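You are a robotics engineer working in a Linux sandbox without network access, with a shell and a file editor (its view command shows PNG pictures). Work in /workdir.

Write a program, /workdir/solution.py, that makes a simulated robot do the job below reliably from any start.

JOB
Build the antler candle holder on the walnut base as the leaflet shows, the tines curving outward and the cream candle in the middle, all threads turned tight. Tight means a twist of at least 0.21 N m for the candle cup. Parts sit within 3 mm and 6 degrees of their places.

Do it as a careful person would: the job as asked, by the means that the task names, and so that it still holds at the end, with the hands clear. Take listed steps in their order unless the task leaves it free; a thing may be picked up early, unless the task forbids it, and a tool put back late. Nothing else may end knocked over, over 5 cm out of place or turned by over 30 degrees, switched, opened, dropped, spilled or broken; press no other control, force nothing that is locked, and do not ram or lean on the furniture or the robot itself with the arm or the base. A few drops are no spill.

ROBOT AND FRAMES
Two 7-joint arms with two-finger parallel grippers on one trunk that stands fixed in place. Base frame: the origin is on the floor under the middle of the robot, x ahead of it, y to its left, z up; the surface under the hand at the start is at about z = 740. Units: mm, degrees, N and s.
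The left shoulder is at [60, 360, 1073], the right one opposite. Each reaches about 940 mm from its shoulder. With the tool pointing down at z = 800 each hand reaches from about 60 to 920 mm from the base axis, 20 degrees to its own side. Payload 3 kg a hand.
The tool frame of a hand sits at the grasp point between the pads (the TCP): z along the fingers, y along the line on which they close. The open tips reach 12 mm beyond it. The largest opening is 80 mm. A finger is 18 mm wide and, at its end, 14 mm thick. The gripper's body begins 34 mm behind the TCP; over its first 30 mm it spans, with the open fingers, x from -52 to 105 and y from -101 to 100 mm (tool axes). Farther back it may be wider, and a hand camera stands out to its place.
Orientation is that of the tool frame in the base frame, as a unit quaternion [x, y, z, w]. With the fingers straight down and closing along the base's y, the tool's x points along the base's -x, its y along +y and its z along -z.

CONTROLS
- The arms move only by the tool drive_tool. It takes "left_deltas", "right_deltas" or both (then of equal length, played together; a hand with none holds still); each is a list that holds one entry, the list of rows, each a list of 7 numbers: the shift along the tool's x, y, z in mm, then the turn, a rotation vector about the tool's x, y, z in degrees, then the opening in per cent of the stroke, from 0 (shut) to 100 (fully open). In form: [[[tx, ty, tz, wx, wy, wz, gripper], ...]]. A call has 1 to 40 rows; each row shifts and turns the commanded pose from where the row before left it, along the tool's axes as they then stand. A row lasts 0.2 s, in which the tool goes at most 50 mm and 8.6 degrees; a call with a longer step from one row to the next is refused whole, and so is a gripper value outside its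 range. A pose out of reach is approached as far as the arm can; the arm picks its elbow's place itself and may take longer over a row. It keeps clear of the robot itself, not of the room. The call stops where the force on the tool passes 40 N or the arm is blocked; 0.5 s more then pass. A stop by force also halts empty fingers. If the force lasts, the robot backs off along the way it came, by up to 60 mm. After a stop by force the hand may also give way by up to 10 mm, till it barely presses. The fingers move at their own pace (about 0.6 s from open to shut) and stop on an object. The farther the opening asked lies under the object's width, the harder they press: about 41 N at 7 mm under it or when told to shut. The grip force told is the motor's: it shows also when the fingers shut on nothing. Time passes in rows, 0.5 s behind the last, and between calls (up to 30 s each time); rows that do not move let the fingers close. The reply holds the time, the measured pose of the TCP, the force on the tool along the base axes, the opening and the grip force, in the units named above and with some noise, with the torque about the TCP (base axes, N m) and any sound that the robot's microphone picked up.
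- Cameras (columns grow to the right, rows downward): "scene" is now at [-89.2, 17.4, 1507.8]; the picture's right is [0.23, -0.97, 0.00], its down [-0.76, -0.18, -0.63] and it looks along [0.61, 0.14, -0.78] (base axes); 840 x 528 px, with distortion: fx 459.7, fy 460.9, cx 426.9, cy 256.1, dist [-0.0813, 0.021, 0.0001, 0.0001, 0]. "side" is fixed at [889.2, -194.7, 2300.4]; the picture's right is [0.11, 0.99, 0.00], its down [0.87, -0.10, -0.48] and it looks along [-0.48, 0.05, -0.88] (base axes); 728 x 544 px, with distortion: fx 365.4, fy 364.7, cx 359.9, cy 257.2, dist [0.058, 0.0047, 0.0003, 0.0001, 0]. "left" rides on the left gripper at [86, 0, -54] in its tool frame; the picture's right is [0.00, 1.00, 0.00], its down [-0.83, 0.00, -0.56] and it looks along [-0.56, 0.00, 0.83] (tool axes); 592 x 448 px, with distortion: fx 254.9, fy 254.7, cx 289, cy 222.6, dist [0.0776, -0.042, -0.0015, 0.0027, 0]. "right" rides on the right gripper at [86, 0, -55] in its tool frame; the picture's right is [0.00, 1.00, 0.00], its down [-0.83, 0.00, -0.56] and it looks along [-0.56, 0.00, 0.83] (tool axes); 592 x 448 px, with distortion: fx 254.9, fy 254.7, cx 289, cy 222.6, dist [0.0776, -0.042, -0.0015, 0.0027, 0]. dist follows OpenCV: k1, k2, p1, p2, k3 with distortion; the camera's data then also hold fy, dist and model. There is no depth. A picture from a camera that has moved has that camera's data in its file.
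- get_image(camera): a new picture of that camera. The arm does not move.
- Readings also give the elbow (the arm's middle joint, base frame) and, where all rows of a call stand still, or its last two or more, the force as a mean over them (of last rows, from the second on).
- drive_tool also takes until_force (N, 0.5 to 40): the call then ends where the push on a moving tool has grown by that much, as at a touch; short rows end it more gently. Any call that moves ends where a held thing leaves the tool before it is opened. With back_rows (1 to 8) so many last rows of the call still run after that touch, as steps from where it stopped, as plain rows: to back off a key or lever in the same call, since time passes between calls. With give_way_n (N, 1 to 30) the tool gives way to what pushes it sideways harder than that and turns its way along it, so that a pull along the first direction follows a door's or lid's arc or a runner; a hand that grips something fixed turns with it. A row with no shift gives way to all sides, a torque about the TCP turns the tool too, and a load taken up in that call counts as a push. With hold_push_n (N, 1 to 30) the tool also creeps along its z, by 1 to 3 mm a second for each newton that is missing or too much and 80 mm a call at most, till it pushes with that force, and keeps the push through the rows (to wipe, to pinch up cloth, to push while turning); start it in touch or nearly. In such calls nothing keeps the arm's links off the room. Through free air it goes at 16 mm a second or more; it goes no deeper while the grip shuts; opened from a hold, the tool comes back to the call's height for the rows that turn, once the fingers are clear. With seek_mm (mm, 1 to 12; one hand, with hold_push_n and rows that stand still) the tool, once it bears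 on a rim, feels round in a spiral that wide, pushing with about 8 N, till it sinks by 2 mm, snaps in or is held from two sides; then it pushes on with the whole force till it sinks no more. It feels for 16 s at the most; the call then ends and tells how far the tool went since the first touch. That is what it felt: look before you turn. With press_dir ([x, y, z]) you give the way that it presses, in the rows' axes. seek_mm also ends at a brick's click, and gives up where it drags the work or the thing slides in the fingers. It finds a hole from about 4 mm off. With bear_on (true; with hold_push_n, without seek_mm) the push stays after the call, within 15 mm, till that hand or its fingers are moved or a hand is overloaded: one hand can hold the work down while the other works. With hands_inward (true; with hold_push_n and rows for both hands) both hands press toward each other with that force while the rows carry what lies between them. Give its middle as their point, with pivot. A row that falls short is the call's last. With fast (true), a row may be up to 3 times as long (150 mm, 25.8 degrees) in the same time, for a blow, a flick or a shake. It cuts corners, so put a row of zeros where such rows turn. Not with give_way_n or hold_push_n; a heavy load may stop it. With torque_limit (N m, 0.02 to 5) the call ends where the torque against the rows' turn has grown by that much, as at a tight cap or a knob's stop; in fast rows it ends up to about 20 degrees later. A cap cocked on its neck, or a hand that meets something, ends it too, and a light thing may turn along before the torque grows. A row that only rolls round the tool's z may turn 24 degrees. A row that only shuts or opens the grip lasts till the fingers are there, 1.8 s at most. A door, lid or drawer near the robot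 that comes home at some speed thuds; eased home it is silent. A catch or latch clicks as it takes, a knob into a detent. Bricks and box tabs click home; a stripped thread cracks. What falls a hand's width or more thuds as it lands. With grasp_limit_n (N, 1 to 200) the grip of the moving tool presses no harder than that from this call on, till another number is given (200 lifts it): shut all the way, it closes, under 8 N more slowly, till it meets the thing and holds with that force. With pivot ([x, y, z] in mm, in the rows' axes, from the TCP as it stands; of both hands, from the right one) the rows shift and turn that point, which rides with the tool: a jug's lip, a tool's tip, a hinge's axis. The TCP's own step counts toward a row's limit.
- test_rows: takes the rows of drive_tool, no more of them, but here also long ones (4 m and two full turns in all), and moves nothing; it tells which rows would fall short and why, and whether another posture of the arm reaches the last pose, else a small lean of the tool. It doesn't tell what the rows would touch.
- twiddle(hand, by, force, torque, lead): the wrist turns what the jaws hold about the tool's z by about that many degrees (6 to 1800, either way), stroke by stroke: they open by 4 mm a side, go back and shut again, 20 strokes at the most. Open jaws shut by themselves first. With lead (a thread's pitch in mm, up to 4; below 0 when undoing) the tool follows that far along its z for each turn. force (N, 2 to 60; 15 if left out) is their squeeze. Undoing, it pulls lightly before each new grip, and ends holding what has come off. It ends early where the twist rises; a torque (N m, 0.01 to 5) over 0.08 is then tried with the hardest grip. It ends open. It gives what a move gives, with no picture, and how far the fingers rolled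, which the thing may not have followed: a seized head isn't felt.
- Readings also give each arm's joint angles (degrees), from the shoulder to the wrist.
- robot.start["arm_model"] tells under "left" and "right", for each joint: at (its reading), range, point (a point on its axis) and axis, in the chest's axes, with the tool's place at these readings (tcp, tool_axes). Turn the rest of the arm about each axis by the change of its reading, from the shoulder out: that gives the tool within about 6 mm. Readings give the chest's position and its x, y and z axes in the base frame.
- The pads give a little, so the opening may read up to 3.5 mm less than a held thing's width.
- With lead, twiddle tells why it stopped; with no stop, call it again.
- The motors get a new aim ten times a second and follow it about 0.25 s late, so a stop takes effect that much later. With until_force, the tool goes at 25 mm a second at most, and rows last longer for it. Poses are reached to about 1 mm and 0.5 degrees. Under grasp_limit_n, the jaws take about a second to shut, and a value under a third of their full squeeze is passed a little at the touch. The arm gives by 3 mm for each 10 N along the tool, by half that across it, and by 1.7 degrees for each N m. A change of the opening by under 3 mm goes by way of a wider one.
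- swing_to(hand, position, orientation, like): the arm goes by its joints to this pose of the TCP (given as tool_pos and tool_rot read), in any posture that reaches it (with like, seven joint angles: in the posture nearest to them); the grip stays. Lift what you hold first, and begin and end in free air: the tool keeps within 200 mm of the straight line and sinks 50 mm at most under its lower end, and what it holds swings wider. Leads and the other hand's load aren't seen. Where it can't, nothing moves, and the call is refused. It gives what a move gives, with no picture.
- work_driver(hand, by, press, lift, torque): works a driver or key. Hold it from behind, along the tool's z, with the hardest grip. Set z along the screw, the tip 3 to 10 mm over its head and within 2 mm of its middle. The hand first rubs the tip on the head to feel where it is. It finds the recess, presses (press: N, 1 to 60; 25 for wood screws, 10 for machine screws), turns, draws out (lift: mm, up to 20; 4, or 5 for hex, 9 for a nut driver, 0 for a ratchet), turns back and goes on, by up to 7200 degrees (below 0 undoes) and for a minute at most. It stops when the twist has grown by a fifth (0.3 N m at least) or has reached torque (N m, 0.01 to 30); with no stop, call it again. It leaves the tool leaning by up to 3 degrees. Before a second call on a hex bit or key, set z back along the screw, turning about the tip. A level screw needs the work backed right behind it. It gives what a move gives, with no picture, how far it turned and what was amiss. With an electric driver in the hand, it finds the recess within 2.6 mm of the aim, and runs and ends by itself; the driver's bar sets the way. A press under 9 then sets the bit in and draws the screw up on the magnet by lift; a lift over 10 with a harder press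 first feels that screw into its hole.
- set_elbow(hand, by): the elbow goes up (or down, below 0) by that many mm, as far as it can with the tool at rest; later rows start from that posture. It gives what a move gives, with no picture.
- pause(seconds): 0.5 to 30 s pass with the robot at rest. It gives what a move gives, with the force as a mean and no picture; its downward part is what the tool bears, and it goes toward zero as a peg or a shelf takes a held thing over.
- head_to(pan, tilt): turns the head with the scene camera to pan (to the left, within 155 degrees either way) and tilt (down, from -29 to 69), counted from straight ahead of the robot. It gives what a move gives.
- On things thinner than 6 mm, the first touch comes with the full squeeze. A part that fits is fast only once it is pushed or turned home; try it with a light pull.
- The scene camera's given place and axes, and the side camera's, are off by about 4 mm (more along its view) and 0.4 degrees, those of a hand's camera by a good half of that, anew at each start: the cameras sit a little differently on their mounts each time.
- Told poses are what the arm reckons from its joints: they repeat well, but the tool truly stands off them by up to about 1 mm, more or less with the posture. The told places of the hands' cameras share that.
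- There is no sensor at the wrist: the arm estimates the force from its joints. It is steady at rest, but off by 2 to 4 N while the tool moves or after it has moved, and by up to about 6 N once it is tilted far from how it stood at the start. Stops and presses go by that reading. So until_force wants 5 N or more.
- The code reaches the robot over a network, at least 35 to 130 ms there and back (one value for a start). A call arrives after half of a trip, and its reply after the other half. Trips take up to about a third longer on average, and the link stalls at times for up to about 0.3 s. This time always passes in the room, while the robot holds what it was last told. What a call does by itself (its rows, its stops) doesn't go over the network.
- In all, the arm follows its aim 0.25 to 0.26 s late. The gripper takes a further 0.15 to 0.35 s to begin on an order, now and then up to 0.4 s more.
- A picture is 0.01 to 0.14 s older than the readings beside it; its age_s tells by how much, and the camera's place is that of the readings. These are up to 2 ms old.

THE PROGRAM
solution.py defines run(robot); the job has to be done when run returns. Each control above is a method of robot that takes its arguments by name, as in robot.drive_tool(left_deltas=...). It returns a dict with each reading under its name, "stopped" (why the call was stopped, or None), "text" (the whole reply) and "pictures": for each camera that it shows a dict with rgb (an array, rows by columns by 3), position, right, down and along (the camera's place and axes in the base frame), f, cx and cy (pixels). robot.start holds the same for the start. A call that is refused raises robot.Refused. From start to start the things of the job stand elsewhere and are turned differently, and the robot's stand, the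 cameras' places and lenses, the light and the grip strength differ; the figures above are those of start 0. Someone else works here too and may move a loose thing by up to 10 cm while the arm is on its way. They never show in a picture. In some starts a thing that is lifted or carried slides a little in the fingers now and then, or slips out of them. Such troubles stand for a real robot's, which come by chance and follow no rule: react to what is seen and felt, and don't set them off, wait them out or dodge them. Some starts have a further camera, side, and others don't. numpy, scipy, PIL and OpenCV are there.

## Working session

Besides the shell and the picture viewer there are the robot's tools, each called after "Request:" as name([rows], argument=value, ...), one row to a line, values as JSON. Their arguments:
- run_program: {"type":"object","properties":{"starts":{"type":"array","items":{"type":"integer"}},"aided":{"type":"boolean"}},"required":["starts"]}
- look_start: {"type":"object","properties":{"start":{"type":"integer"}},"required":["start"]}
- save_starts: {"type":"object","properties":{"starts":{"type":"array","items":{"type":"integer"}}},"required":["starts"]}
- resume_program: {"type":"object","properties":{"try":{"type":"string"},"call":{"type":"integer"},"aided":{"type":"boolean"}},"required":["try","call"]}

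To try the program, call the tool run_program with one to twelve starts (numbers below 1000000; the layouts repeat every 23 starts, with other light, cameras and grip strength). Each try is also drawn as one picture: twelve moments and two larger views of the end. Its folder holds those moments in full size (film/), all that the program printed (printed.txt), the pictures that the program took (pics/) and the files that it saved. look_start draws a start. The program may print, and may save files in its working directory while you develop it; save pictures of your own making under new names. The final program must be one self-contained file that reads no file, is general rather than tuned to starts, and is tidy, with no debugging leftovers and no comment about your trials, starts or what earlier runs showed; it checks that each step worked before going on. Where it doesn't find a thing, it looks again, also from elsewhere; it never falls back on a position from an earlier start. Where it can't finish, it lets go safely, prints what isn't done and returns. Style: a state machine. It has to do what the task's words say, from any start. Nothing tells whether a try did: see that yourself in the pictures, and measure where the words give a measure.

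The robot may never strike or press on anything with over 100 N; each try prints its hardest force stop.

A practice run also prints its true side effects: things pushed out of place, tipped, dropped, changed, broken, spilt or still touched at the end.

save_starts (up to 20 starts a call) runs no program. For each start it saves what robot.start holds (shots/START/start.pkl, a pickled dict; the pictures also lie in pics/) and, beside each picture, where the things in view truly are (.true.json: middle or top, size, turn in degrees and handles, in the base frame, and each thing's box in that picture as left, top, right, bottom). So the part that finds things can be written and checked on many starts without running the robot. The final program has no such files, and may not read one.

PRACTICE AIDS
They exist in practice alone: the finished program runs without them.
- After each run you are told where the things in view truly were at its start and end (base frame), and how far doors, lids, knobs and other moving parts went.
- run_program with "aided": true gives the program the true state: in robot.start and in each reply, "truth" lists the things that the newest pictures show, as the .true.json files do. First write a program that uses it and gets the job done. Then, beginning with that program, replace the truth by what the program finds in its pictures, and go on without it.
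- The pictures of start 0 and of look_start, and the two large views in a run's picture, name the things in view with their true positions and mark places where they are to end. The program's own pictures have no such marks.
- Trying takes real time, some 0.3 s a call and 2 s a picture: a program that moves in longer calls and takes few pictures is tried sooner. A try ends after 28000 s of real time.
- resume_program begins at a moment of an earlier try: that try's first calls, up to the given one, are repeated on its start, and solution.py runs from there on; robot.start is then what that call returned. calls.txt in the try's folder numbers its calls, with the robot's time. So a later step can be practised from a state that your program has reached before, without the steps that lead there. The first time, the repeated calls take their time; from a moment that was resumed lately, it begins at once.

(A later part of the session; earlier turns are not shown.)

Request:
run_program(starts=[177,178,179,180,181,182,183,184,185,186,187])

```text
start 177: the program ran to its end; ended at 1309 s after 724 calls; force stops 0; side effects: none; picture: runs/032_start177/film.png
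truly, at the start (base frame, mm): walnut base middle [609.0, 105.0, 797.0], turned -91.0 degrees; knobbly antler crown middle [806.0, -190.0, 753.0], turned -48.0 degrees; antler sleeve middle [442.0, -33.0, 757.0], turned -101.0 degrees; drip pan middle [446.0, 52.0, 745.0], turned 132.0 degrees; candle middle [589.0, 419.0, 783.0], turned 86.0 degrees; antler sleeve middle [752.0, -62.0, 757.0], turned 68.0 degrees; drip pan middle [494.0, -213.0, 745.0], turned -173.0 degrees; candle middle [519.0, 424.0, 783.0], turned 86.0 degrees; antler sleeve middle [652.0, -88.0, 757.0], turned -144.0 degrees; drip pan middle [669.0, -197.0, 745.0], turned 35.0 degrees; candle middle [659.0, 415.0, 783.0], turned 86.0 degrees; antler tine middle [445.0, 199.0, 746.0], turned 76.0 degrees; antler tine middle [567.0, 297.0, 746.0], turned -98.0 degrees; antler tine middle [719.0, 406.0, 746.0], turned 147.0 degrees; antler tine middle [755.0, 196.0, 746.0], turned 141.0 degrees; candle cup middle [701.0, 176.0, 756.0], turned -4.0 degrees
truly, at the end (base frame, mm): walnut base middle [608.0, 106.0, 797.0], turned -92.0 degrees; knobbly antler crown middle [607.0, 106.0, 793.0], turned 139.0 degrees; antler sleeve middle [610.0, 206.0, 797.0], turned 34.0 degrees; drip pan middle [611.0, 206.0, 819.0], turned 15.0 degrees; candle middle [611.0, 206.0, 870.0], turned -108.0 degrees; antler sleeve middle [607.0, 106.0, 823.0], turned -127.0 degrees; drip pan middle [606.0, 6.0, 819.0], turned -172.0 degrees; candle middle [608.0, 107.0, 896.0], turned 67.0 degrees; antler sleeve middle [606.0, 6.0, 797.0], turned 38.0 degrees; drip pan middle [607.0, 106.0, 845.0], turned 145.0 degrees; candle middle [605.0, 6.0, 870.0], turned 81.0 degrees; antler tine middle [645.0, 55.0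, 809.0], turned -90.0 degrees; antler tine middle [567.0, 57.0, 809.0], turned 89.0 degrees; antler tine middle [570.0, 157.0, 809.0], turned 88.0 degrees; antler tine middle [648.0, 155.0, 809.0], turned -93.0 degrees; candle cup middle [605.0, 6.0, 833.0], turned -23.0 degrees
MOUNT: the pan slipped out of the fingers
PICK: the tine slipped out of the fingers
All done.

start 178: the program ran to its end; ended at 1222 s after 679 calls; force stops 0; side effects: none; picture: runs/032_start178/film.png
truly, at the start (base frame, mm): walnut base middle [597.0, 196.0, 797.0], turned -174.0 degrees; knobbly antler crown middle [782.0, -61.0, 753.0], turned 106.0 degrees; antler sleeve middle [822.0, -153.0, 757.0], turned 13.0 degrees; drip pan middle [647.0, -14.0, 745.0], turned -6.0 degrees; candle middle [719.0, 420.0, 783.0], turned 90.0 degrees; antler sleeve middle [900.0, -115.0, 757.0], turned -62.0 degrees; drip pan middle [630.0, 78.0, 745.0], turned 49.0 degrees; candle middle [649.0, 420.0, 783.0], turned 90.0 degrees; antler sleeve middle [678.0, -127.0, 757.0], turned -128.0 degrees; drip pan middle [778.0, 76.0, 745.0], turned -54.0 degrees; candle middle [789.0, 420.0, 783.0], turned 90.0 degrees; antler tine middle [408.0, 397.0, 746.0], turned 52.0 degrees; antler tine middle [525.0, 515.0, 746.0], turned -119.0 degrees; antler tine middle [793.0, 560.0, 746.0], turned 138.0 degrees; antler tine middle [906.0, 455.0, 746.0], turned 122.0 degrees; candle cup middle [605.0, 339.0, 756.0], turned 31.0 degrees
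truly, at the end (base frame, mm): walnut base middle [596.0, 196.0, 797.0], turned -175.0 degrees; knobbly antler crown middle [596.0, 196.0, 793.0], turned -179.0 degrees; antler sleeve middle [695.0, 205.0, 797.0], turned 64.0 degrees; drip pan middle [696.0, 205.0, 819.0], turned -93.0 degrees; candle middle [695.0, 205.0, 870.0], turned 11.0 degrees; antler sleeve middle [596.0, 196.0, 823.0], turned 128.0 degrees; drip pan middle [497.0, 187.0, 819.0], turned 86.0 degrees; candle middle [596.0, 197.0, 896.0], turned 11.0 degrees; antler sleeve middle [497.0, 186.0, 797.0], turned -91.0 degrees; drip pan middle [596.0, 197.0, 845.0], turned -139.0 degrees; candle middle [497.0, 187.0, 870.0], turned 10.0 degrees; antler tine middle [550.0, 153.0, 809.0], turned -174.0 degrees; antler tine middle [649.0, 162.0, 809.0], turned -175.0 degrees; antler tine middle [542.0, 230.0, 809.0], turned 7.0 degrees; antler tine middle [642.0, 240.0, 809.0], turned 9.0 degrees; candle cup middle [596.0, 196.0, 859.0], turned -103.0 degrees
All done.

start 179: the program ran to its end; ended at 1258 s after 717 calls; force stops 0; side effects: none; picture: runs/032_start179/film.png
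truly, at the start (base frame, mm): walnut base middle [507.0, 102.0, 797.0], turned -177.0 degrees; knobbly antler crown middle [530.0, -210.0, 753.0], turned -159.0 degrees; antler sleeve middle [525.0, 4.0, 757.0], turned -83.0 degrees; drip pan middle [621.0, -163.0, 745.0], turned -117.0 degrees; candle middle [669.0, 370.0, 783.0], turned 90.0 degrees; antler sleeve middle [697.0, 19.0, 757.0], turned 12.0 degrees; drip pan middle [802.0, -208.0, 745.0], turned 178.0 degrees; candle middle [448.0, 372.0, 778.0], turned -171.0 degrees; antler sleeve middle [879.0, -152.0, 757.0], turned -146.0 degrees; drip pan middle [740.0, -107.0, 745.0], turned 69.0 degrees; candle middle [821.0, 369.0, 778.0], turned -26.0 degrees; antler tine middle [594.0, 518.0, 746.0], turned -74.0 degrees; antler tine middle [488.0, 248.0, 746.0], turned -5.0 degrees; antler tine middle [743.0, 482.0, 746.0], turned 63.0 degrees; antler tine middle [920.0, 450.0, 746.0], turned -160.0 degrees; candle cup middle [731.0, 224.0, 756.0], turned -131.0 degrees
truly, at the end (base frame, mm): walnut base middle [507.0, 102.0, 797.0], turned -178.0 degrees; knobbly antler crown middle [508.0, 102.0, 793.0], turned 117.0 degrees; antler sleeve middle [408.0, 98.0, 797.0], turned -79.0 degrees; drip pan middle [408.0, 98.0, 819.0], turned -73.0 degrees; candle middle [408.0, 98.0, 870.0], turned 8.0 degrees; antler sleeve middle [608.0, 106.0, 797.0], turned -104.0 degrees; drip pan middle [507.0, 102.0, 845.0], turned -163.0 degrees; candle middle [507.0, 102.0, 896.0], turned -88.0 degrees; antler sleeve middle [508.0, 102.0, 823.0], turned 92.0 degrees; drip pan middle [607.0, 105.0, 819.0], turned -21.0 degrees; candle middle [607.0, 105.0, 870.0], turned -38.0 degrees; antler tine middle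 [456.0, 138.0, 809.0], turned 2.0 degrees; antler tine middle [459.0, 61.0, 809.0], turned -178.0 degrees; antler tine middle [559.0, 65.0, 809.0], turned -177.0 degrees; antler tine middle [555.0, 142.0, 809.0], turned 5.0 degrees; candle cup middle [607.0, 106.0, 833.0], turned 121.0 degrees
All done.

start 180: the program ran to its end; ended at 1701 s after 872 calls; force stops 0; side effects: none; picture: runs/032_start180/film.png
truly, at the start (base frame, mm): walnut base middle [592.0, 357.0, 797.0], turned -91.0 degrees; knobbly antler crown middle [761.0, 23.0, 753.0], turned -42.0 degrees; antler sleeve middle [379.0, 78.0, 757.0], turned -80.0 degrees; drip pan middle [559.0, 1.0, 745.0], turned 171.0 degrees; candle middle [681.0, 556.0, 783.0], turned 91.0 degrees; antler sleeve middle [511.0, 132.0, 757.0], turned 163.0 degrees; drip pan middle [618.0, 141.0, 745.0], turned 27.0 degrees; candle middle [611.0, 554.0, 783.0], turned 91.0 degrees; antler sleeve middle [844.0, 59.0, 757.0], turned -147.0 degrees; drip pan middle [756.0, 267.0, 745.0], turned -32.0 degrees; candle middle [751.0, 557.0, 783.0], turned 91.0 degrees; antler tine middle [467.0, 464.0, 746.0], turned 126.0 degrees; antler tine middle [371.0, 617.0, 746.0], turned 74.0 degrees; antler tine middle [803.0, 616.0, 746.0], turned -15.0 degrees; antler tine middle [774.0, 718.0, 746.0], turned -142.0 degrees; candle cup middle [767.0, 445.0, 756.0], turned -70.0 degrees
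truly, at the end (base frame, mm): walnut base middle [591.0, 357.0, 797.0], turned -91.0 degrees; knobbly antler crown middle [592.0, 357.0, 793.0], turned 109.0 degrees; antler sleeve middle [594.0, 457.0, 797.0], turned -42.0 degrees; drip pan middle [590.0, 257.0, 819.0], turned 22.0 degrees; candle middle [590.0, 257.0, 870.0], turned 97.0 degrees; antler sleeve middle [590.0, 257.0, 797.0], turned -29.0 degrees; drip pan middle [591.0, 357.0, 845.0], turned 149.0 degrees; candle middle [592.0, 357.0, 896.0], turned -131.0 degrees; antler sleeve middle [591.0, 357.0, 823.0], turned -71.0 degrees; drip pan middle [594.0, 457.0, 819.0], turned -38.0 degrees; candle middle [594.0, 457.0, 870.0], turned 96.0 degrees; antler tine middle [551.0, 308.0, 809.0], turned 90.0 degrees; antler tine middle [629.0, 307.0, 809.0], turned -89.0 degrees; antler tine middle [553.0, 407.0, 809.0], turned 90.0 degrees; antler tine middle [631.0, 407.0, 809.0], turned -90.0 degrees; candle cup middle [594.0, 457.0, 833.0], turned -117.0 degrees
HAND_OVER: the tine slipped out of the fingers
PICK: the fingers met something on the way to the tine
All done.

start 181: the program ran to its end; ended at 1527 s after 852 calls; force stops 0; side effects: none; picture: runs/032_start181/film.png
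truly, at the start (base frame, mm): walnut base middle [631.0, 164.0, 797.0], turned -4.0 degrees; knobbly antler crown middle [633.0, -141.0, 753.0], turned -164.0 degrees; antler sleeve middle [705.0, -93.0, 757.0], turned 48.0 degrees; drip pan middle [489.0, -11.0, 745.0], turned 22.0 degrees; candle middle [608.0, 401.0, 783.0], turned 106.0 degrees; antler sleeve middle [774.0, -73.0, 757.0], turned -170.0 degrees; drip pan middle [625.0, -28.0, 745.0], turned 152.0 degrees; candle middle [691.0, 267.0, 778.0], turned 124.0 degrees; antler sleeve middle [764.0, -146.0, 757.0], turned -26.0 degrees; drip pan middle [421.0, -116.0, 745.0], turned -139.0 degrees; candle middle [675.0, 420.0, 783.0], turned 106.0 degrees; antler tine middle [467.0, 322.0, 750.0], turned -92.0 degrees; antler tine middle [512.0, 281.0, 746.0], turned 72.0 degrees; antler tine middle [712.0, 518.0, 754.0], turned -94.0 degrees; antler tine middle [828.0, 465.0, 746.0], turned 140.0 degrees; candle cup middle [704.0, -21.0, 756.0], turned 169.0 degrees
truly, at the end (base frame, mm): walnut base middle [629.0, 163.0, 797.0], turned -5.0 degrees; knobbly antler crown middle [629.0, 163.0, 793.0], turned -130.0 degrees; antler sleeve middle [728.0, 155.0, 797.0], turned -105.0 degrees; drip pan middle [530.0, 171.0, 819.0], turned -92.0 degrees; candle middle [729.0, 154.0, 870.0], turned 12.0 degrees; antler sleeve middle [629.0, 163.0, 823.0], turned 71.0 degrees; drip pan middle [729.0, 155.0, 819.0], turned 55.0 degrees; candle middle [629.0, 163.0, 896.0], turned 166.0 degrees; antler sleeve middle [530.0, 171.0, 797.0], turned -88.0 degrees; drip pan middle [629.0, 163.0, 845.0], turned 124.0 degrees; candle middle [529.0, 172.0, 870.0], turned 178.0 degrees; antler tine middle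 [676.0, 120.0, 809.0], turned 176.0 degrees; antler tine middle [583.0, 206.0, 809.0], turned -4.0 degrees; antler tine middle [576.0, 129.0, 809.0], turned 175.0 degrees; antler tine middle [682.0, 198.0, 809.0], turned -4.0 degrees; candle cup middle [729.0, 155.0, 833.0], turned 50.0 degrees
SEEK: no tine is to be had
All done.

start 182: the program ran to its end; ended at 1193 s after 588 calls; force stops 0; side effects: none; picture: runs/032_start182/film.png
truly, at the start (base frame, mm): walnut base middle [662.0, 238.0, 797.0], turned -111.0 degrees; knobbly antler crown middle [880.0, -58.0, 753.0], turned -176.0 degrees; antler sleeve middle [639.0, -18.0, 757.0], turned 145.0 degrees; drip pan middle [563.0, -1.0, 745.0], turned -139.0 degrees; candle middle [661.0, 448.0, 783.0], turned 91.0 degrees; antler sleeve middle [481.0, 33.0, 757.0], turned 96.0 degrees; drip pan middle [343.0, -16.0, 745.0], turned 48.0 degrees; candle middle [591.0, 447.0, 783.0], turned 91.0 degrees; antler sleeve middle [809.0, 7.0, 757.0], turned -101.0 degrees; drip pan middle [469.0, 193.0, 745.0], turned 47.0 degrees; candle middle [620.0, 601.0, 778.0], turned 123.0 degrees; antler tine middle [382.0, 365.0, 746.0], turned 142.0 degrees; antler tine middle [360.0, 490.0, 746.0], turned -113.0 degrees; antler tine middle [735.0, 653.0, 746.0], turned 95.0 degrees; antler tine middle [898.0, 568.0, 746.0], turned -34.0 degrees; candle cup middle [824.0, 531.0, 756.0], turned 1.0 degrees
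truly, at the end (base frame, mm): walnut base middle [661.0, 237.0, 797.0], turned -111.0 degrees; knobbly antler crown middle [661.0, 238.0, 793.0], turned -61.0 degrees; antler sleeve middle [624.0, 144.0, 797.0], turned 95.0 degrees; drip pan middle [624.0, 144.0, 819.0], turned -158.0 degrees; candle middle [661.0, 448.0, 783.0], turned 91.0 degrees; antler sleeve middle [697.0, 330.0, 797.0], turned 130.0 degrees; drip pan middle [661.0, 237.0, 845.0], turned 54.0 degrees; candle middle [591.0, 447.0, 783.0], turned 91.0 degrees; antler sleeve middle [661.0, 237.0, 823.0], turned 131.0 degrees; drip pan middle [698.0, 330.0, 819.0], turned -167.0 degrees; candle middle [620.0, 601.0, 778.0], turned 123.0 degrees; antler tine middle [382.0, 365.0, 746.0], turned 142.0 degrees; antler tine middle [360.0, 490.0, 746.0], turned -113.0 degrees; antler tine middle [735.0, 653.0, 746.0], turned 95.0 degrees; antler tine middle [898.0, 568.0, 746.0], turned -34.0 degrees; candle cup middle [697.0, 331.0, 833.0], turned 43.0 degrees
PICK: the crown slipped out of the fingers
PICK: the sleeve slipped out of the fingers
SET_DOWN: the cup slipped out of the fingers
SEEK: no cup is to be had
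SEEK: no cup is to be had
SEEK: no cup is to be had
SEEK: no cup is to be had
SEEK: no cup is to be had
Not done: cup, tine, tine, tine, tine, red candle, red candle, cream candle

start 183: the program ran to its end; ended at 2559 s after 1065 calls; force stops 0; side effects: none; picture: runs/032_start183/film.png
truly, at the start (base frame, mm): walnut base middle [612.0, 192.0, 797.0], turned -93.0 degrees; knobbly antler crown middle [815.0, -141.0, 753.0], turned -123.0 degrees; antler sleeve middle [551.0, -81.0, 757.0], turned -71.0 degrees; drip pan middle [637.0, -147.0, 745.0], turned -120.0 degrees; candle middle [660.0, 433.0, 783.0], turned 93.0 degrees; antler sleeve middle [661.0, -68.0, 757.0], turned -22.0 degrees; drip pan middle [452.0, 212.0, 745.0], turned 28.0 degrees; candle middle [590.0, 429.0, 783.0], turned 93.0 degrees; antler sleeve middle [441.0, 40.0, 757.0], turned 172.0 degrees; drip pan middle [420.0, -161.0, 745.0], turned -179.0 degrees; candle middle [730.0, 437.0, 783.0], turned 93.0 degrees; antler tine middle [515.0, 443.0, 746.0], turned 119.0 degrees; antler tine middle [382.0, 388.0, 746.0], turned 160.0 degrees; antler tine middle [775.0, 211.0, 746.0], turned -65.0 degrees; antler tine middle [857.0, 503.0, 746.0], turned 38.0 degrees; candle cup middle [726.0, 352.0, 756.0], turned -79.0 degrees
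truly, at the end (base frame, mm): walnut base middle [613.0, 193.0, 797.0], turned -94.0 degrees; knobbly antler crown middle [613.0, 193.0, 793.0], turned -138.0 degrees; antler sleeve middle [607.0, 93.0, 797.0], turned 134.0 degrees; drip pan middle [607.0, 94.0, 819.0], turned 149.0 degrees; candle middle [661.0, 433.0, 783.0], turned 93.0 degrees; antler sleeve middle [620.0, 293.0, 797.0], turned -57.0 degrees; drip pan middle [620.0, 293.0, 819.0], turned 99.0 degrees; candle middle [478.0, 120.0, 778.0], turned 64.0 degrees; antler sleeve middle [614.0, 193.0, 823.0], turned 152.0 degrees; drip pan middle [613.0, 194.0, 845.0], turned -152.0 degrees; candle middle [731.0, 436.0, 783.0], turned 93.0 degrees; antler tine middle [637.0, 233.0, 786.0], turned -116.0 degrees; antler tine middle [571.0, 146.0, 809.0], turned 87.0 degrees; antler tine middle [649.0, 141.0, 809.0], turned -93.0 degrees; antler tine middle [655.0, 241.0, 809.0], turned -93.0 degrees; candle cup middle [613.0, 193.0, 859.0], turned -178.0 degrees
PRESS: the tine slipped out of the fingers
Not done: tine, red candle, red candle, cream candle

start 184: the program ran to its end; ended at 1298 s after 722 calls; force stops 0; side effects: none; picture: runs/032_start184/film.png
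truly, at the start (base frame, mm): walnut base middle [624.0, 117.0, 797.0], turned -90.0 degrees; knobbly antler crown middle [744.0, -186.0, 753.0], turned 103.0 degrees; antler sleeve middle [761.0, 120.0, 757.0], turned -1.0 degrees; drip pan middle [540.0, -114.0, 745.0], turned -68.0 degrees; candle middle [669.0, 370.0, 783.0], turned 90.0 degrees; antler sleeve middle [866.0, -157.0, 757.0], turned 159.0 degrees; drip pan middle [353.0, -5.0, 745.0], turned 91.0 degrees; candle middle [599.0, 370.0, 783.0], turned 90.0 degrees; antler sleeve middle [543.0, -212.0, 757.0], turned -150.0 degrees; drip pan middle [498.0, 72.0, 745.0], turned 77.0 degrees; candle middle [923.0, 381.0, 778.0], turned 170.0 degrees; antler tine middle [486.0, 199.0, 746.0], turned -89.0 degrees; antler tine middle [519.0, 495.0, 746.0], turned -129.0 degrees; antler tine middle [746.0, 249.0, 746.0], turned -127.0 degrees; antler tine middle [803.0, 291.0, 746.0], turned -142.0 degrees; candle cup middle [393.0, 188.0, 756.0], turned -50.0 degrees
truly, at the end (base frame, mm): walnut base middle [623.0, 117.0, 797.0], turned -90.0 degrees; knobbly antler crown middle [623.0, 117.0, 793.0], turned 148.0 degrees; antler sleeve middle [622.0, 16.0, 797.0], turned -4.0 degrees; drip pan middle [623.0, 16.0, 819.0], turned 110.0 degrees; candle middle [623.0, 16.0, 870.0], turned 94.0 degrees; antler sleeve middle [623.0, 117.0, 823.0], turned -102.0 degrees; drip pan middle [623.0, 116.0, 845.0], turned -104.0 degrees; candle middle [623.0, 117.0, 896.0], turned 90.0 degrees; antler sleeve middle [624.0, 216.0, 797.0], turned 179.0 degrees; drip pan middle [624.0, 216.0, 819.0], turned 64.0 degrees; candle middle [624.0, 216.0, 870.0], turned 103.0 degrees; antler tine middle [662.0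, 67.0, 809.0], turned -89.0 degrees; antler tine middle [662.0, 166.0, 809.0], turned -92.0 degrees; antler tine middle [584.0, 66.0, 809.0], turned 92.0 degrees; antler tine middle [585.0, 166.0, 809.0], turned 90.0 degrees; candle cup middle [623.0, 117.0, 859.0], turned 124.0 degrees
HAND_OVER: the tine slipped out of the fingers
All done.

start 185: the program ran to its end; ended at 1180 s after 658 calls; force stops 0; side effects: none; picture: runs/032_start185/film.png
truly, at the start (base frame, mm): walnut base middle [611.0, 105.0, 797.0], turned -90.0 degrees; knobbly antler crown middle [664.0, -183.0, 753.0], turned -119.0 degrees; antler sleeve middle [701.0, -32.0, 757.0], turned 78.0 degrees; drip pan middle [474.0, 181.0, 745.0], turned 73.0 degrees; candle middle [679.0, 383.0, 783.0], turned 85.0 degrees; antler sleeve middle [755.0, -4.0, 757.0], turned 69.0 degrees; drip pan middle [450.0, -149.0, 745.0], turned 24.0 degrees; candle middle [609.0, 389.0, 783.0], turned 85.0 degrees; antler sleeve middle [716.0, 58.0, 757.0], turned 129.0 degrees; drip pan middle [906.0, -179.0, 745.0], turned 23.0 degrees; candle middle [748.0, 377.0, 783.0], turned 85.0 degrees; antler tine middle [607.0, 319.0, 746.0], turned 66.0 degrees; antler tine middle [389.0, 232.0, 746.0], turned 175.0 degrees; antler tine middle [712.0, 465.0, 793.0], turned -180.0 degrees; antler tine middle [811.0, 490.0, 746.0], turned 35.0 degrees; candle cup middle [391.0, 319.0, 756.0], turned -137.0 degrees
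truly, at the end (base frame, mm): walnut base middle [610.0, 105.0, 797.0], turned -91.0 degrees; knobbly antler crown middle [610.0, 104.0, 793.0], turned 114.0 degrees; antler sleeve middle [609.0, 4.0, 797.0], turned -78.0 degrees; drip pan middle [608.0, 5.0, 819.0], turned 55.0 degrees; candle middle [612.0, 205.0, 870.0], turned 89.0 degrees; antler sleeve middle [610.0, 105.0, 823.0], turned 71.0 degrees; drip pan middle [612.0, 205.0, 819.0], turned -169.0 degrees; candle middle [611.0, 105.0, 896.0], turned 88.0 degrees; antler sleeve middle [612.0, 204.0, 797.0], turned 98.0 degrees; drip pan middle [610.0, 105.0, 845.0], turned 26.0 degrees; candle middle [608.0, 5.0, 870.0], turned 88.0 degrees; antler tine middle [572.0, 155.0, 809.0], turned 92.0 degrees; antler tine middle [570.0, 55.0, 809.0], turned 91.0 degrees; antler tine middle [648.0, 55.0, 809.0], turned -91.0 degrees; antler tine middle [649.0, 154.0, 809.0], turned -91.0 degrees; candle cup middle [610.0, 105.0, 859.0], turned 77.0 degrees
PICK: the crown is not where it was
All done.

start 186: the program ran to its end; ended at 1384 s after 769 calls; force stops 0; side effects: none; picture: runs/032_start186/film.png
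truly, at the start (base frame, mm): walnut base middle [472.0, 85.0, 797.0], turned -75.0 degrees; knobbly antler crown middle [703.0, -63.0, 753.0], turned 75.0 degrees; antler sleeve middle [507.0, -140.0, 757.0], turned -100.0 degrees; drip pan middle [761.0, -182.0, 745.0], turned -132.0 degrees; candle middle [669.0, 370.0, 783.0], turned 90.0 degrees; antler sleeve middle [617.0, 134.0, 757.0], turned 98.0 degrees; drip pan middle [495.0, -221.0, 745.0], turned -22.0 degrees; candle middle [599.0, 370.0, 783.0], turned 90.0 degrees; antler sleeve middle [721.0, 73.0, 757.0], turned -72.0 degrees; drip pan middle [617.0, -35.0, 745.0], turned -75.0 degrees; candle middle [739.0, 370.0, 783.0], turned 90.0 degrees; antler tine middle [474.0, 284.0, 746.0], turned 85.0 degrees; antler tine middle [478.0, 485.0, 746.0], turned 98.0 degrees; antler tine middle [777.0, 245.0, 746.0], turned 52.0 degrees; antler tine middle [645.0, 273.0, 746.0], turned -151.0 degrees; candle cup middle [834.0, 375.0, 756.0], turned -137.0 degrees
truly, at the end (base frame, mm): walnut base middle [469.0, 84.0, 797.0], turned -76.0 degrees; knobbly antler crown middle [469.0, 84.0, 793.0], turned -94.0 degrees; antler sleeve middle [446.0, 181.0, 797.0], turned -120.0 degrees; drip pan middle [470.0, 84.0, 845.0], turned -133.0 degrees; candle middle [446.0, 182.0, 870.0], turned 108.0 degrees; antler sleeve middle [492.0, -13.0, 797.0], turned -98.0 degrees; drip pan middle [493.0, -13.0, 819.0], turned -2.0 degrees; candle middle [469.0, 85.0, 896.0], turned 99.0 degrees; antler sleeve middle [469.0, 84.0, 823.0], turned 120.0 degrees; drip pan middle [445.0, 181.0, 819.0], turned -31.0 degrees; candle middle [493.0, -13.0, 870.0], turned 100.0 degrees; antler tine middle [443.0,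 27.0, 809.0], turned 103.0 degrees; antler tine middle [419.0, 123.0, 809.0], turned 103.0 degrees; antler tine middle [518.0, 45.0, 809.0], turned -76.0 degrees; antler tine middle [495.0, 142.0, 809.0], turned -76.0 degrees; candle cup middle [446.0, 181.0, 833.0], turned 52.0 degrees
PICK: the pan slipped out of the fingers
SET_DOWN: the pan slipped out of the fingers
PICK: the tine slipped out of the fingers
PICK: the tine slipped out of the fingers
All done.

start 187: the program ran to its end; ended at 2181 s after 1143 calls; force stops 0; side effects: none; picture: runs/032_start187/film.png
truly, at the start (base frame, mm): walnut base middle [624.0, 117.0, 797.0], turned -90.0 degrees; knobbly antler crown middle [632.0, -181.0, 753.0], turned -26.0 degrees; antler sleeve middle [512.0, 17.0, 757.0], turned -47.0 degrees; drip pan middle [488.0, -91.0, 745.0], turned -134.0 degrees; candle middle [616.0, 334.0, 783.0], turned 90.0 degrees; antler sleeve middle [746.0, -24.0, 757.0], turned -48.0 degrees; drip pan middle [800.0, -137.0, 745.0], turned -104.0 degrees; candle middle [546.0, 334.0, 783.0], turned 90.0 degrees; antler sleeve middle [717.0, -210.0, 757.0], turned -113.0 degrees; drip pan middle [697.0, -102.0, 745.0], turned 168.0 degrees; candle middle [741.0, 277.0, 778.0], turned -160.0 degrees; antler tine middle [459.0, 477.0, 746.0], turned -101.0 degrees; antler tine middle [530.0, 243.0, 746.0], turned -144.0 degrees; antler tine middle [864.0, 428.0, 746.0], turned -51.0 degrees; antler tine middle [726.0, 497.0, 746.0], turned -11.0 degrees; candle cup middle [765.0, 118.0, 756.0], turned -73.0 degrees
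truly, at the end (base frame, mm): walnut base middle [622.0, 117.0, 797.0], turned -90.0 degrees; knobbly antler crown middle [622.0, 117.0, 793.0], turned 70.0 degrees; antler sleeve middle [622.0, 17.0, 797.0], turned 87.0 degrees; drip pan middle [622.0, 17.0, 819.0], turned 45.0 degrees; candle middle [623.0, 217.0, 870.0], turned 82.0 degrees; antler sleeve middle [623.0, 216.0, 797.0], turned 4.0 degrees; drip pan middle [623.0, 117.0, 845.0], turned -171.0 degrees; candle middle [623.0, 117.0, 896.0], turned 73.0 degrees; antler sleeve middle [623.0, 117.0, 823.0], turned -35.0 degrees; drip pan middle [623.0, 216.0, 819.0], turned -14.0 degrees; candle middle [621.0, 17.0, 870.0], turned -163.0 degrees; antler tine middle [584.0, 167.0, 809.0], turned 90.0 degrees; antler tine middle [661.0, 67.0, 809.0], turned -91.0 degrees; antler tine middle [662.0, 167.0, 809.0], turned -90.0 degrees; antler tine middle [583.0, 67.0, 809.0], turned 91.0 degrees; candle cup middle [622.0, 17.0, 833.0], turned 59.0 degrees
MOUNT: the cup slipped out of the fingers
PICK: the cup is not where it was
NUDGE: the cup is not where it was
SET_DOWN: an arm fell short of its goal
SET_DOWN: the cup slipped out of the fingers
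PRESS: the tine does not go home
SET_DOWN: the tine slipped out of the fingers
HAND_OVER: the tine slipped out of the fingers
All done.
```

```bash
cd /workdir; for s in 177 178 179 180 181 182 183 184 185 186 187; do echo $s $(stat -c %y runs/032_start$s/solution.py | cut -c12-19) $(stat -c %y $(ls -tr runs/032_start$s/pics/*.png | head -1) | cut -c12-19) $(stat -c %y runs/032_start$s/film.png | cut -c12-19); done; cat dev/w7.py; sed -n 1716,1752p solution.py; sed -n 1925,2115p solution.py
```

```text
177 10:04:52 00:00:00 00:00:00
178 10:04:31 00:00:00 00:00:00
179 10:04:08 00:00:00 00:00:00
180 10:04:51 00:00:00 00:00:00
181 10:04:08 00:00:00 00:00:00
182 10:04:29 00:00:00 00:00:00
183 10:04:51 00:00:00 00:00:00
184 10:04:33 00:00:00 00:00:00
185 10:04:06 00:00:00 00:00:00
186 10:04:30 00:00:00 00:00:00
187 10:04:07 00:00:00 00:00:00
import sys,glob,os,cv2,numpy as np
f='/workdir/runs/'+sys.argv[1];a,b=float(sys.argv[2]),float(sys.argv[3])
C=[l.split() for l in open(f+'/calls.txt') if 'get_image' in l]
P=sorted([p for p in glob.glob(f+'/pics/*.png') if '/000_' not in p],key=lambda f:int(os.path.basename(f).split('_')[0]))
print(len(C),len(P),os.path.basename(P[0]),os.path.basename(P[-1]))
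ims=[];W=int(sys.argv[4]) if len(sys.argv)>4 else 296
for c,p in zip(C[::-1],P[::-1]):
    if a<=float(c[1])<=b:
        im=cv2.resize(cv2.imread(p),(W,W*448//592));cv2.putText(im,'%s c%s %ss'%(os.path.basename(p)[:5],c[0],c[1]),(3,14),0,.5,(0,255,255),1);ims.insert(0,im)
n=1480//W;ims+=[ims[0]*0]*(-len(ims)%n);cv2.imwrite('/workdir/v/a.png',np.vstack([np.hstack(ims[i:i+n]) for i in range(0,len(ims),n)]))


class Job:
    """The state machine. Each state is the method of its name, which returns the next state."""

    def __init__(self, robot):
        self.robot = robot
        self.left, self.right = Arm(robot, "left"), Arm(robot, "right")
        self.world = World()
        self.seats = leaflet_steps()
        self.arm = self.grasp = self.purpose = self.mounting = None
        self.views, self.failed_poses = [], []
        self.to_inspect = {}
        self.attempts_left, self.lenience = ATTEMPTS_A_STEP, 0.0
        self.review_due, self.reviews_left = False, MOST_REVIEWS

    def run(self):
        """Goes from state to state. Whatever goes wrong in one leads to RECOVER."""
        state = State.WAKE
        while state is not State.END:
            try:
                state = getattr(self, state.name.lower())()
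            except (Setback, self.robot.Refused, ValueError, IndexError) as trouble:
                print(f"{state.name}: {trouble}")
                self.attempts_left -= 1
                state = State.END if state is State.FINISH else State.RECOVER

    @property
    def target(self):
        """Where the part that is being mounted is to end."""
        return self.world.base.pose @ self.mounting.place

    @property
    def entered(self):
        """How far the held part has gone into its seat."""
        return self.seats[0].depth - (self.left.load.pose - self.target)[2, 3]

    # ------------------------------------------------------------------------- choosing

    def distrust(self, grasp):
        """The extra cost of a grasp that is like those that went wrong."""
        return 8 * sum(np.allclose(grasp.pose, pose, atol=(0.3, 0.3, 0.3, 15)) for pose in self.failed_poses)

    def best_mounting(self, held, opening):
        """The best pose of the left tool for putting a held part in the next seat, and its cost."""
        seat, obstacles = self.seats[0], self.alone(self.left)
        return cheapest(mounting_poses(seat, self.world.base, held),
                        lambda pose: obstacles.cost(mounting_stations(seat, held, pose, opening)))

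    def best_of(self, ways):
        """The best (arm, purpose, grasp) and its cost, of ways given as (arm, purpose, grasps)."""
        obstacles, room = functools.cache(self.alone), functools.cache(self.world.room)

        def cost(option):
            arm, purpose, grasp = option
            if arm.strain(grasp.pose) == np.inf or (total := grasp.flaw) == np.inf:
                return np.inf
            total += obstacles(arm, grasp.thing).cost(grasp.stations) + self.distrust(grasp)
            if total < np.inf and purpose is State.MOUNT and grasp.thing.kind is TINE:
                total += self.best_mounting(Thing(TINE, inv(grasp.hold)), grasp.opening)[1]
            if total < np.inf and purpose is State.SET_DOWN and grasp.play == TIGHT_PLAY:
                before, after = (room(grasp.thing)(t.cloud).min() for t in (grasp.thing, grasp.squared(grasp.pose)))
                total += max(0, min(before, 0) - after)
            return total

        return cheapest([(own + DETOURS[purpose], (arm, purpose, grasp))
                         for arm, purpose, grasps in ways for own, grasp in grasps], cost)

    def arms_near(self, thing):
        return [arm for arm in (self.left, self.right) if norm(thing.heart - arm.shoulder) < 980]

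    def relays(self, things, cramped):
        """The ways to take one of these things in order to set it down elsewhere."""
        for thing in things:
            grasps = [*plain_grasps(thing), *(cramped_grasps(thing, self.world) if cramped else ())]
            yield from ((arm, State.SET_DOWN, grasps) for arm in self.arms_near(thing))

    def ways_to(self, things):
        """Yields the ways to get one of these things on its way: the simple ones, then last resorts."""
        ways = [(self.left, State.MOUNT, list(mounting_grasps(thing))) for thing in things]
        ways += [(self.right, State.HAND_OVER, offering_grasps(thing)) for thing in things]
        yield [*ways, *self.relays(things, cramped=False)], DETOURS[State.SET_DOWN] + 14
        ways += self.relays(things, cramped=True)
        yield ways, DETOURS[State.SET_DOWN] + (45 if any(thing.fallen for thing in things) else 20)
        for thing in things:
            for push in nudges(thing, self.world):
                yield [(arm, State.NUDGE, push) for arm in self.arms_near(thing)], np.inf
        yield ways, np.inf
        for thing in things:
            neighbours = [other for other in self.world.standing if other.kind in GRIP_HEIGHTS
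                          and other not in things and norm(other.heart - thing.heart) < 230]
            for other in sorted(neighbours, key=lambda other: norm(other.heart - thing.heart) - 2 * other.heart[2]):
                yield self.relays([other], cramped=True), np.inf

    def best_place(self, arm):
        """The grasp with which to leave the held part on the table, so that it can go on from there."""
        held = arm.held
        rests = list(resting_poses(held))
        handy = np.array([450, self.world.edge - 540, TABLE])
        own, takers = self.alone(arm), self.alone(self.right if held.kind is TINE else self.left)
        spots = [(0.02 * norm(spot - handy) + 0.15 * max(0, 90 - room), spot)
                 for spot, room in self.world.free_spots(55 if held.kind is TINE else 45)]
        options = [(cost + unrest + norm(turn_of(inv(arm.load.pose) @ rest.pose)) / 60,
                    Grasp(rest.moved(shift(spot * (1, 1, 0))), inv(held.pose), arm.width))
                   for cost, spot in sorted(spots, key=lambda pair: pair[0])[:200:8] for unrest, rest in rests]

        def cost(grasp):
            total = own.cost(grasp.stations) + self.distrust(grasp)
            if total < np.inf:
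                takes = (offering_grasps(grasp.thing) if held.kind is TINE
                         else mounting_grasps(grasp.thing) or plain_grasps(grasp.thing))
                total += min(30, cheapest(takes, lambda take: take.flaw + takers.cost(take.stations), 3)[1])
            return total

        return cheapest(options, cost, 12)[0]

    def best_meeting(self):
        """Where the right hand holds its tine out, and the grasp with which the left one takes it."""
        takes = [(cost + self.best_mounting(Thing(TINE, inv(grasp.hold)), grasp.opening)[1], grasp)
                 for cost, grasp in tine_takes(self.right.held)]
        offers = [shift(place) @ turn(yaw * Z) @ turn(-tilt * Y) @ DOWN
                  for place in box((480, 560, 640), (-120, -40, 40), TABLE + np.array([130, 190, 250]))
                  for yaw in (90, 65, 45) for tilt in (60, 45)]
        tine, rights = self.right.held.pose, self.alone(self.right)

        def cost(option):
            offer, take = option
            total = rights.cost([(offer, 40), (offer @ shift(-70 * Z), 40)])
            if total < np.inf:
                stations = [(offer @ tine @ take.hold @ shift(-back * Z), take.opening) for back in (0, 25, LOOK_BACK)]
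                total += self.obstacles(self.left, other_pose=offer).cost(stations)
            return total

        return cheapest([(own + 0.01 * norm(origin(offer) - origin(self.right.pose)) + self.right.strain(offer)
                          + self.left.strain(offer @ tine @ take.hold), (offer, take))
                         for offer in offers for own, take in takes], cost, 20)[0]

    # ------------------------------------------------------------------------- the states

    def wake(self):
        """Finds the table's limits, calibrates the cameras and takes the first look round."""
        first = self.left.snapshot()
        self.left.calibrate([first])
        self.world.chart([self.left.develop(first)])
        views = []
        for arm, snapshots in self.sweep().items():
            arm.calibrate(snapshots)
            views += [arm.develop(snapshot) for snapshot in snapshots]
        self.world.chart(views)
        self.take_in(views, usual_rests)
        return State.CHOOSE

    def survey(self):
        """Looks over the whole table again."""
        self.park_both()
        views = [arm.develop(snapshot) for arm, snapshots in self.sweep().items() for snapshot in snapshots]
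        self.take_in(views, fallen_rests)
        return State.CHOOSE

    def choose(self):
        """Decides which part is taken next, by which arm and how."""
        if self.attempts_left <= 0:
            return State.FINISH
        if not self.views:
            return State.SURVEY
        if self.review_due and self.reviews_left:
            return State.REVIEW
        if not self.seats:
            return State.FINISH
        self.attempts_left -= 1
        kind = self.seats[0].kind
        if self.mounting and self.mounting.doubts < 2 and self.world.missing(kind):
            return State.REGRIP
        self.mounting = None
        for ways, most in self.ways_to(self.world.of_kind(kind)):
            choice, cost = self.best_of(ways)
            if cost < most:
                self.arm, self.purpose, self.grasp = choice
                return State.NUDGE if self.purpose is State.NUDGE else State.PICK
        return State.SEEK

    def seek(self):
        """Takes a close look where a part seems out of reach, or where a missing one may be."""
        world, kind = self.world, self.seats[0].kind
        if kind not in self.to_inspect:
            suspects = [thing for confidence, thing in world.suspects(kind, self.views, odd_rests)
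                        if confidence > 0.25 and world.is_new(thing)]
            self.to_inspect[kind] = suspects[:2] + world.of_kind(kind) + suspects[2:]
        if self.to_inspect[kind]:
            thing, *later = self.to_inspect[kind]
            self.to_inspect[kind] = [other for other in later if norm(other.heart - thing.heart) > 45]
            world.standing = [other for other in world.standing if other is not thing]
            self.look_for(kind, thing.heart, self.left if thing.heart[1] > 0 else self.right, least_views=2)
            return State.CHOOSE
        self.attempts_left, self.lenience = self.attempts_left - 3, LAST_LENIENCE
        raise Setback(f"no {kind.name} is to be had")

    def reach_for(self, grasp, confidence):
        """Looks at the chosen part from close by and feels the fingers down to it."""
        arm, thing = self.arm, grasp.thing
        self.failed_poses.append(grasp.pose)
        self.park(self.other(arm))
        self.travel(arm, shift(grasp.back) @ grasp.pose, max(grasp.opening, 30.0))
        if locate(thing, [arm.look()], FLAT_LEEWAY, self.world.besides(thing)) < confidence:
            self.world.standing.remove(thing)
            raise Setback(f"the {thing.kind.name} is not where it was")
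        arm.opening = grasp.opening
        arm.go(shift(0.8 * grasp.back) @ grasp.pose)
        if arm.feel(origin(grasp.pose) - origin(arm.pose), force=9.0, pace=5.0) > 4:
            raise Setback(f"the fingers met something on the way to the {thing.kind.name}")

    def nudge(self):
        """Pushes a part that can't be gripped where it is to where there is more room."""
        arm, nudge, kind = self.arm, self.grasp, self.grasp.thing.kind
        self.reach_for(nudge, confidence=0.35)
        self.world.standing.remove(nudge.thing)
        arm.feel(nudge.way, force=9.0, pace=5.0)
        arm.go(shift(nudge.back - 3 * unit(nudge.way)) @ arm.aim)
        if not self.look_for(kind, nudge.thing.heart + 0.7 * nudge.way, arm):
            raise Setback(f"the {kind.name} is not where it was pushed")
        return State.CHOOSE

    def pick(self):
        """Grips the chosen part and lifts it. In a tight spot that may jog others, so a survey follows."""
        arm, grasp = self.arm, self.grasp
        cramped = grasp.play == TIGHT_PLAY
        self.reach_for(grasp, confidence=0.45)
        arm.grip(grasp.squared(arm.pose), grasp.width, gently=cramped)
```

```bash
cd /workdir; python dev/w7.py 032_start182 700 1000 2>&1 | tail -3; cp v/a.png v/a182.png; python dev/w7.py 032_start183 900 1400 2>&1 | tail -3; cp v/a.png v/a183.png
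```

```text
132 132 001_left.png 634_right.png
156 156 001_left.png 1133_right.png
```

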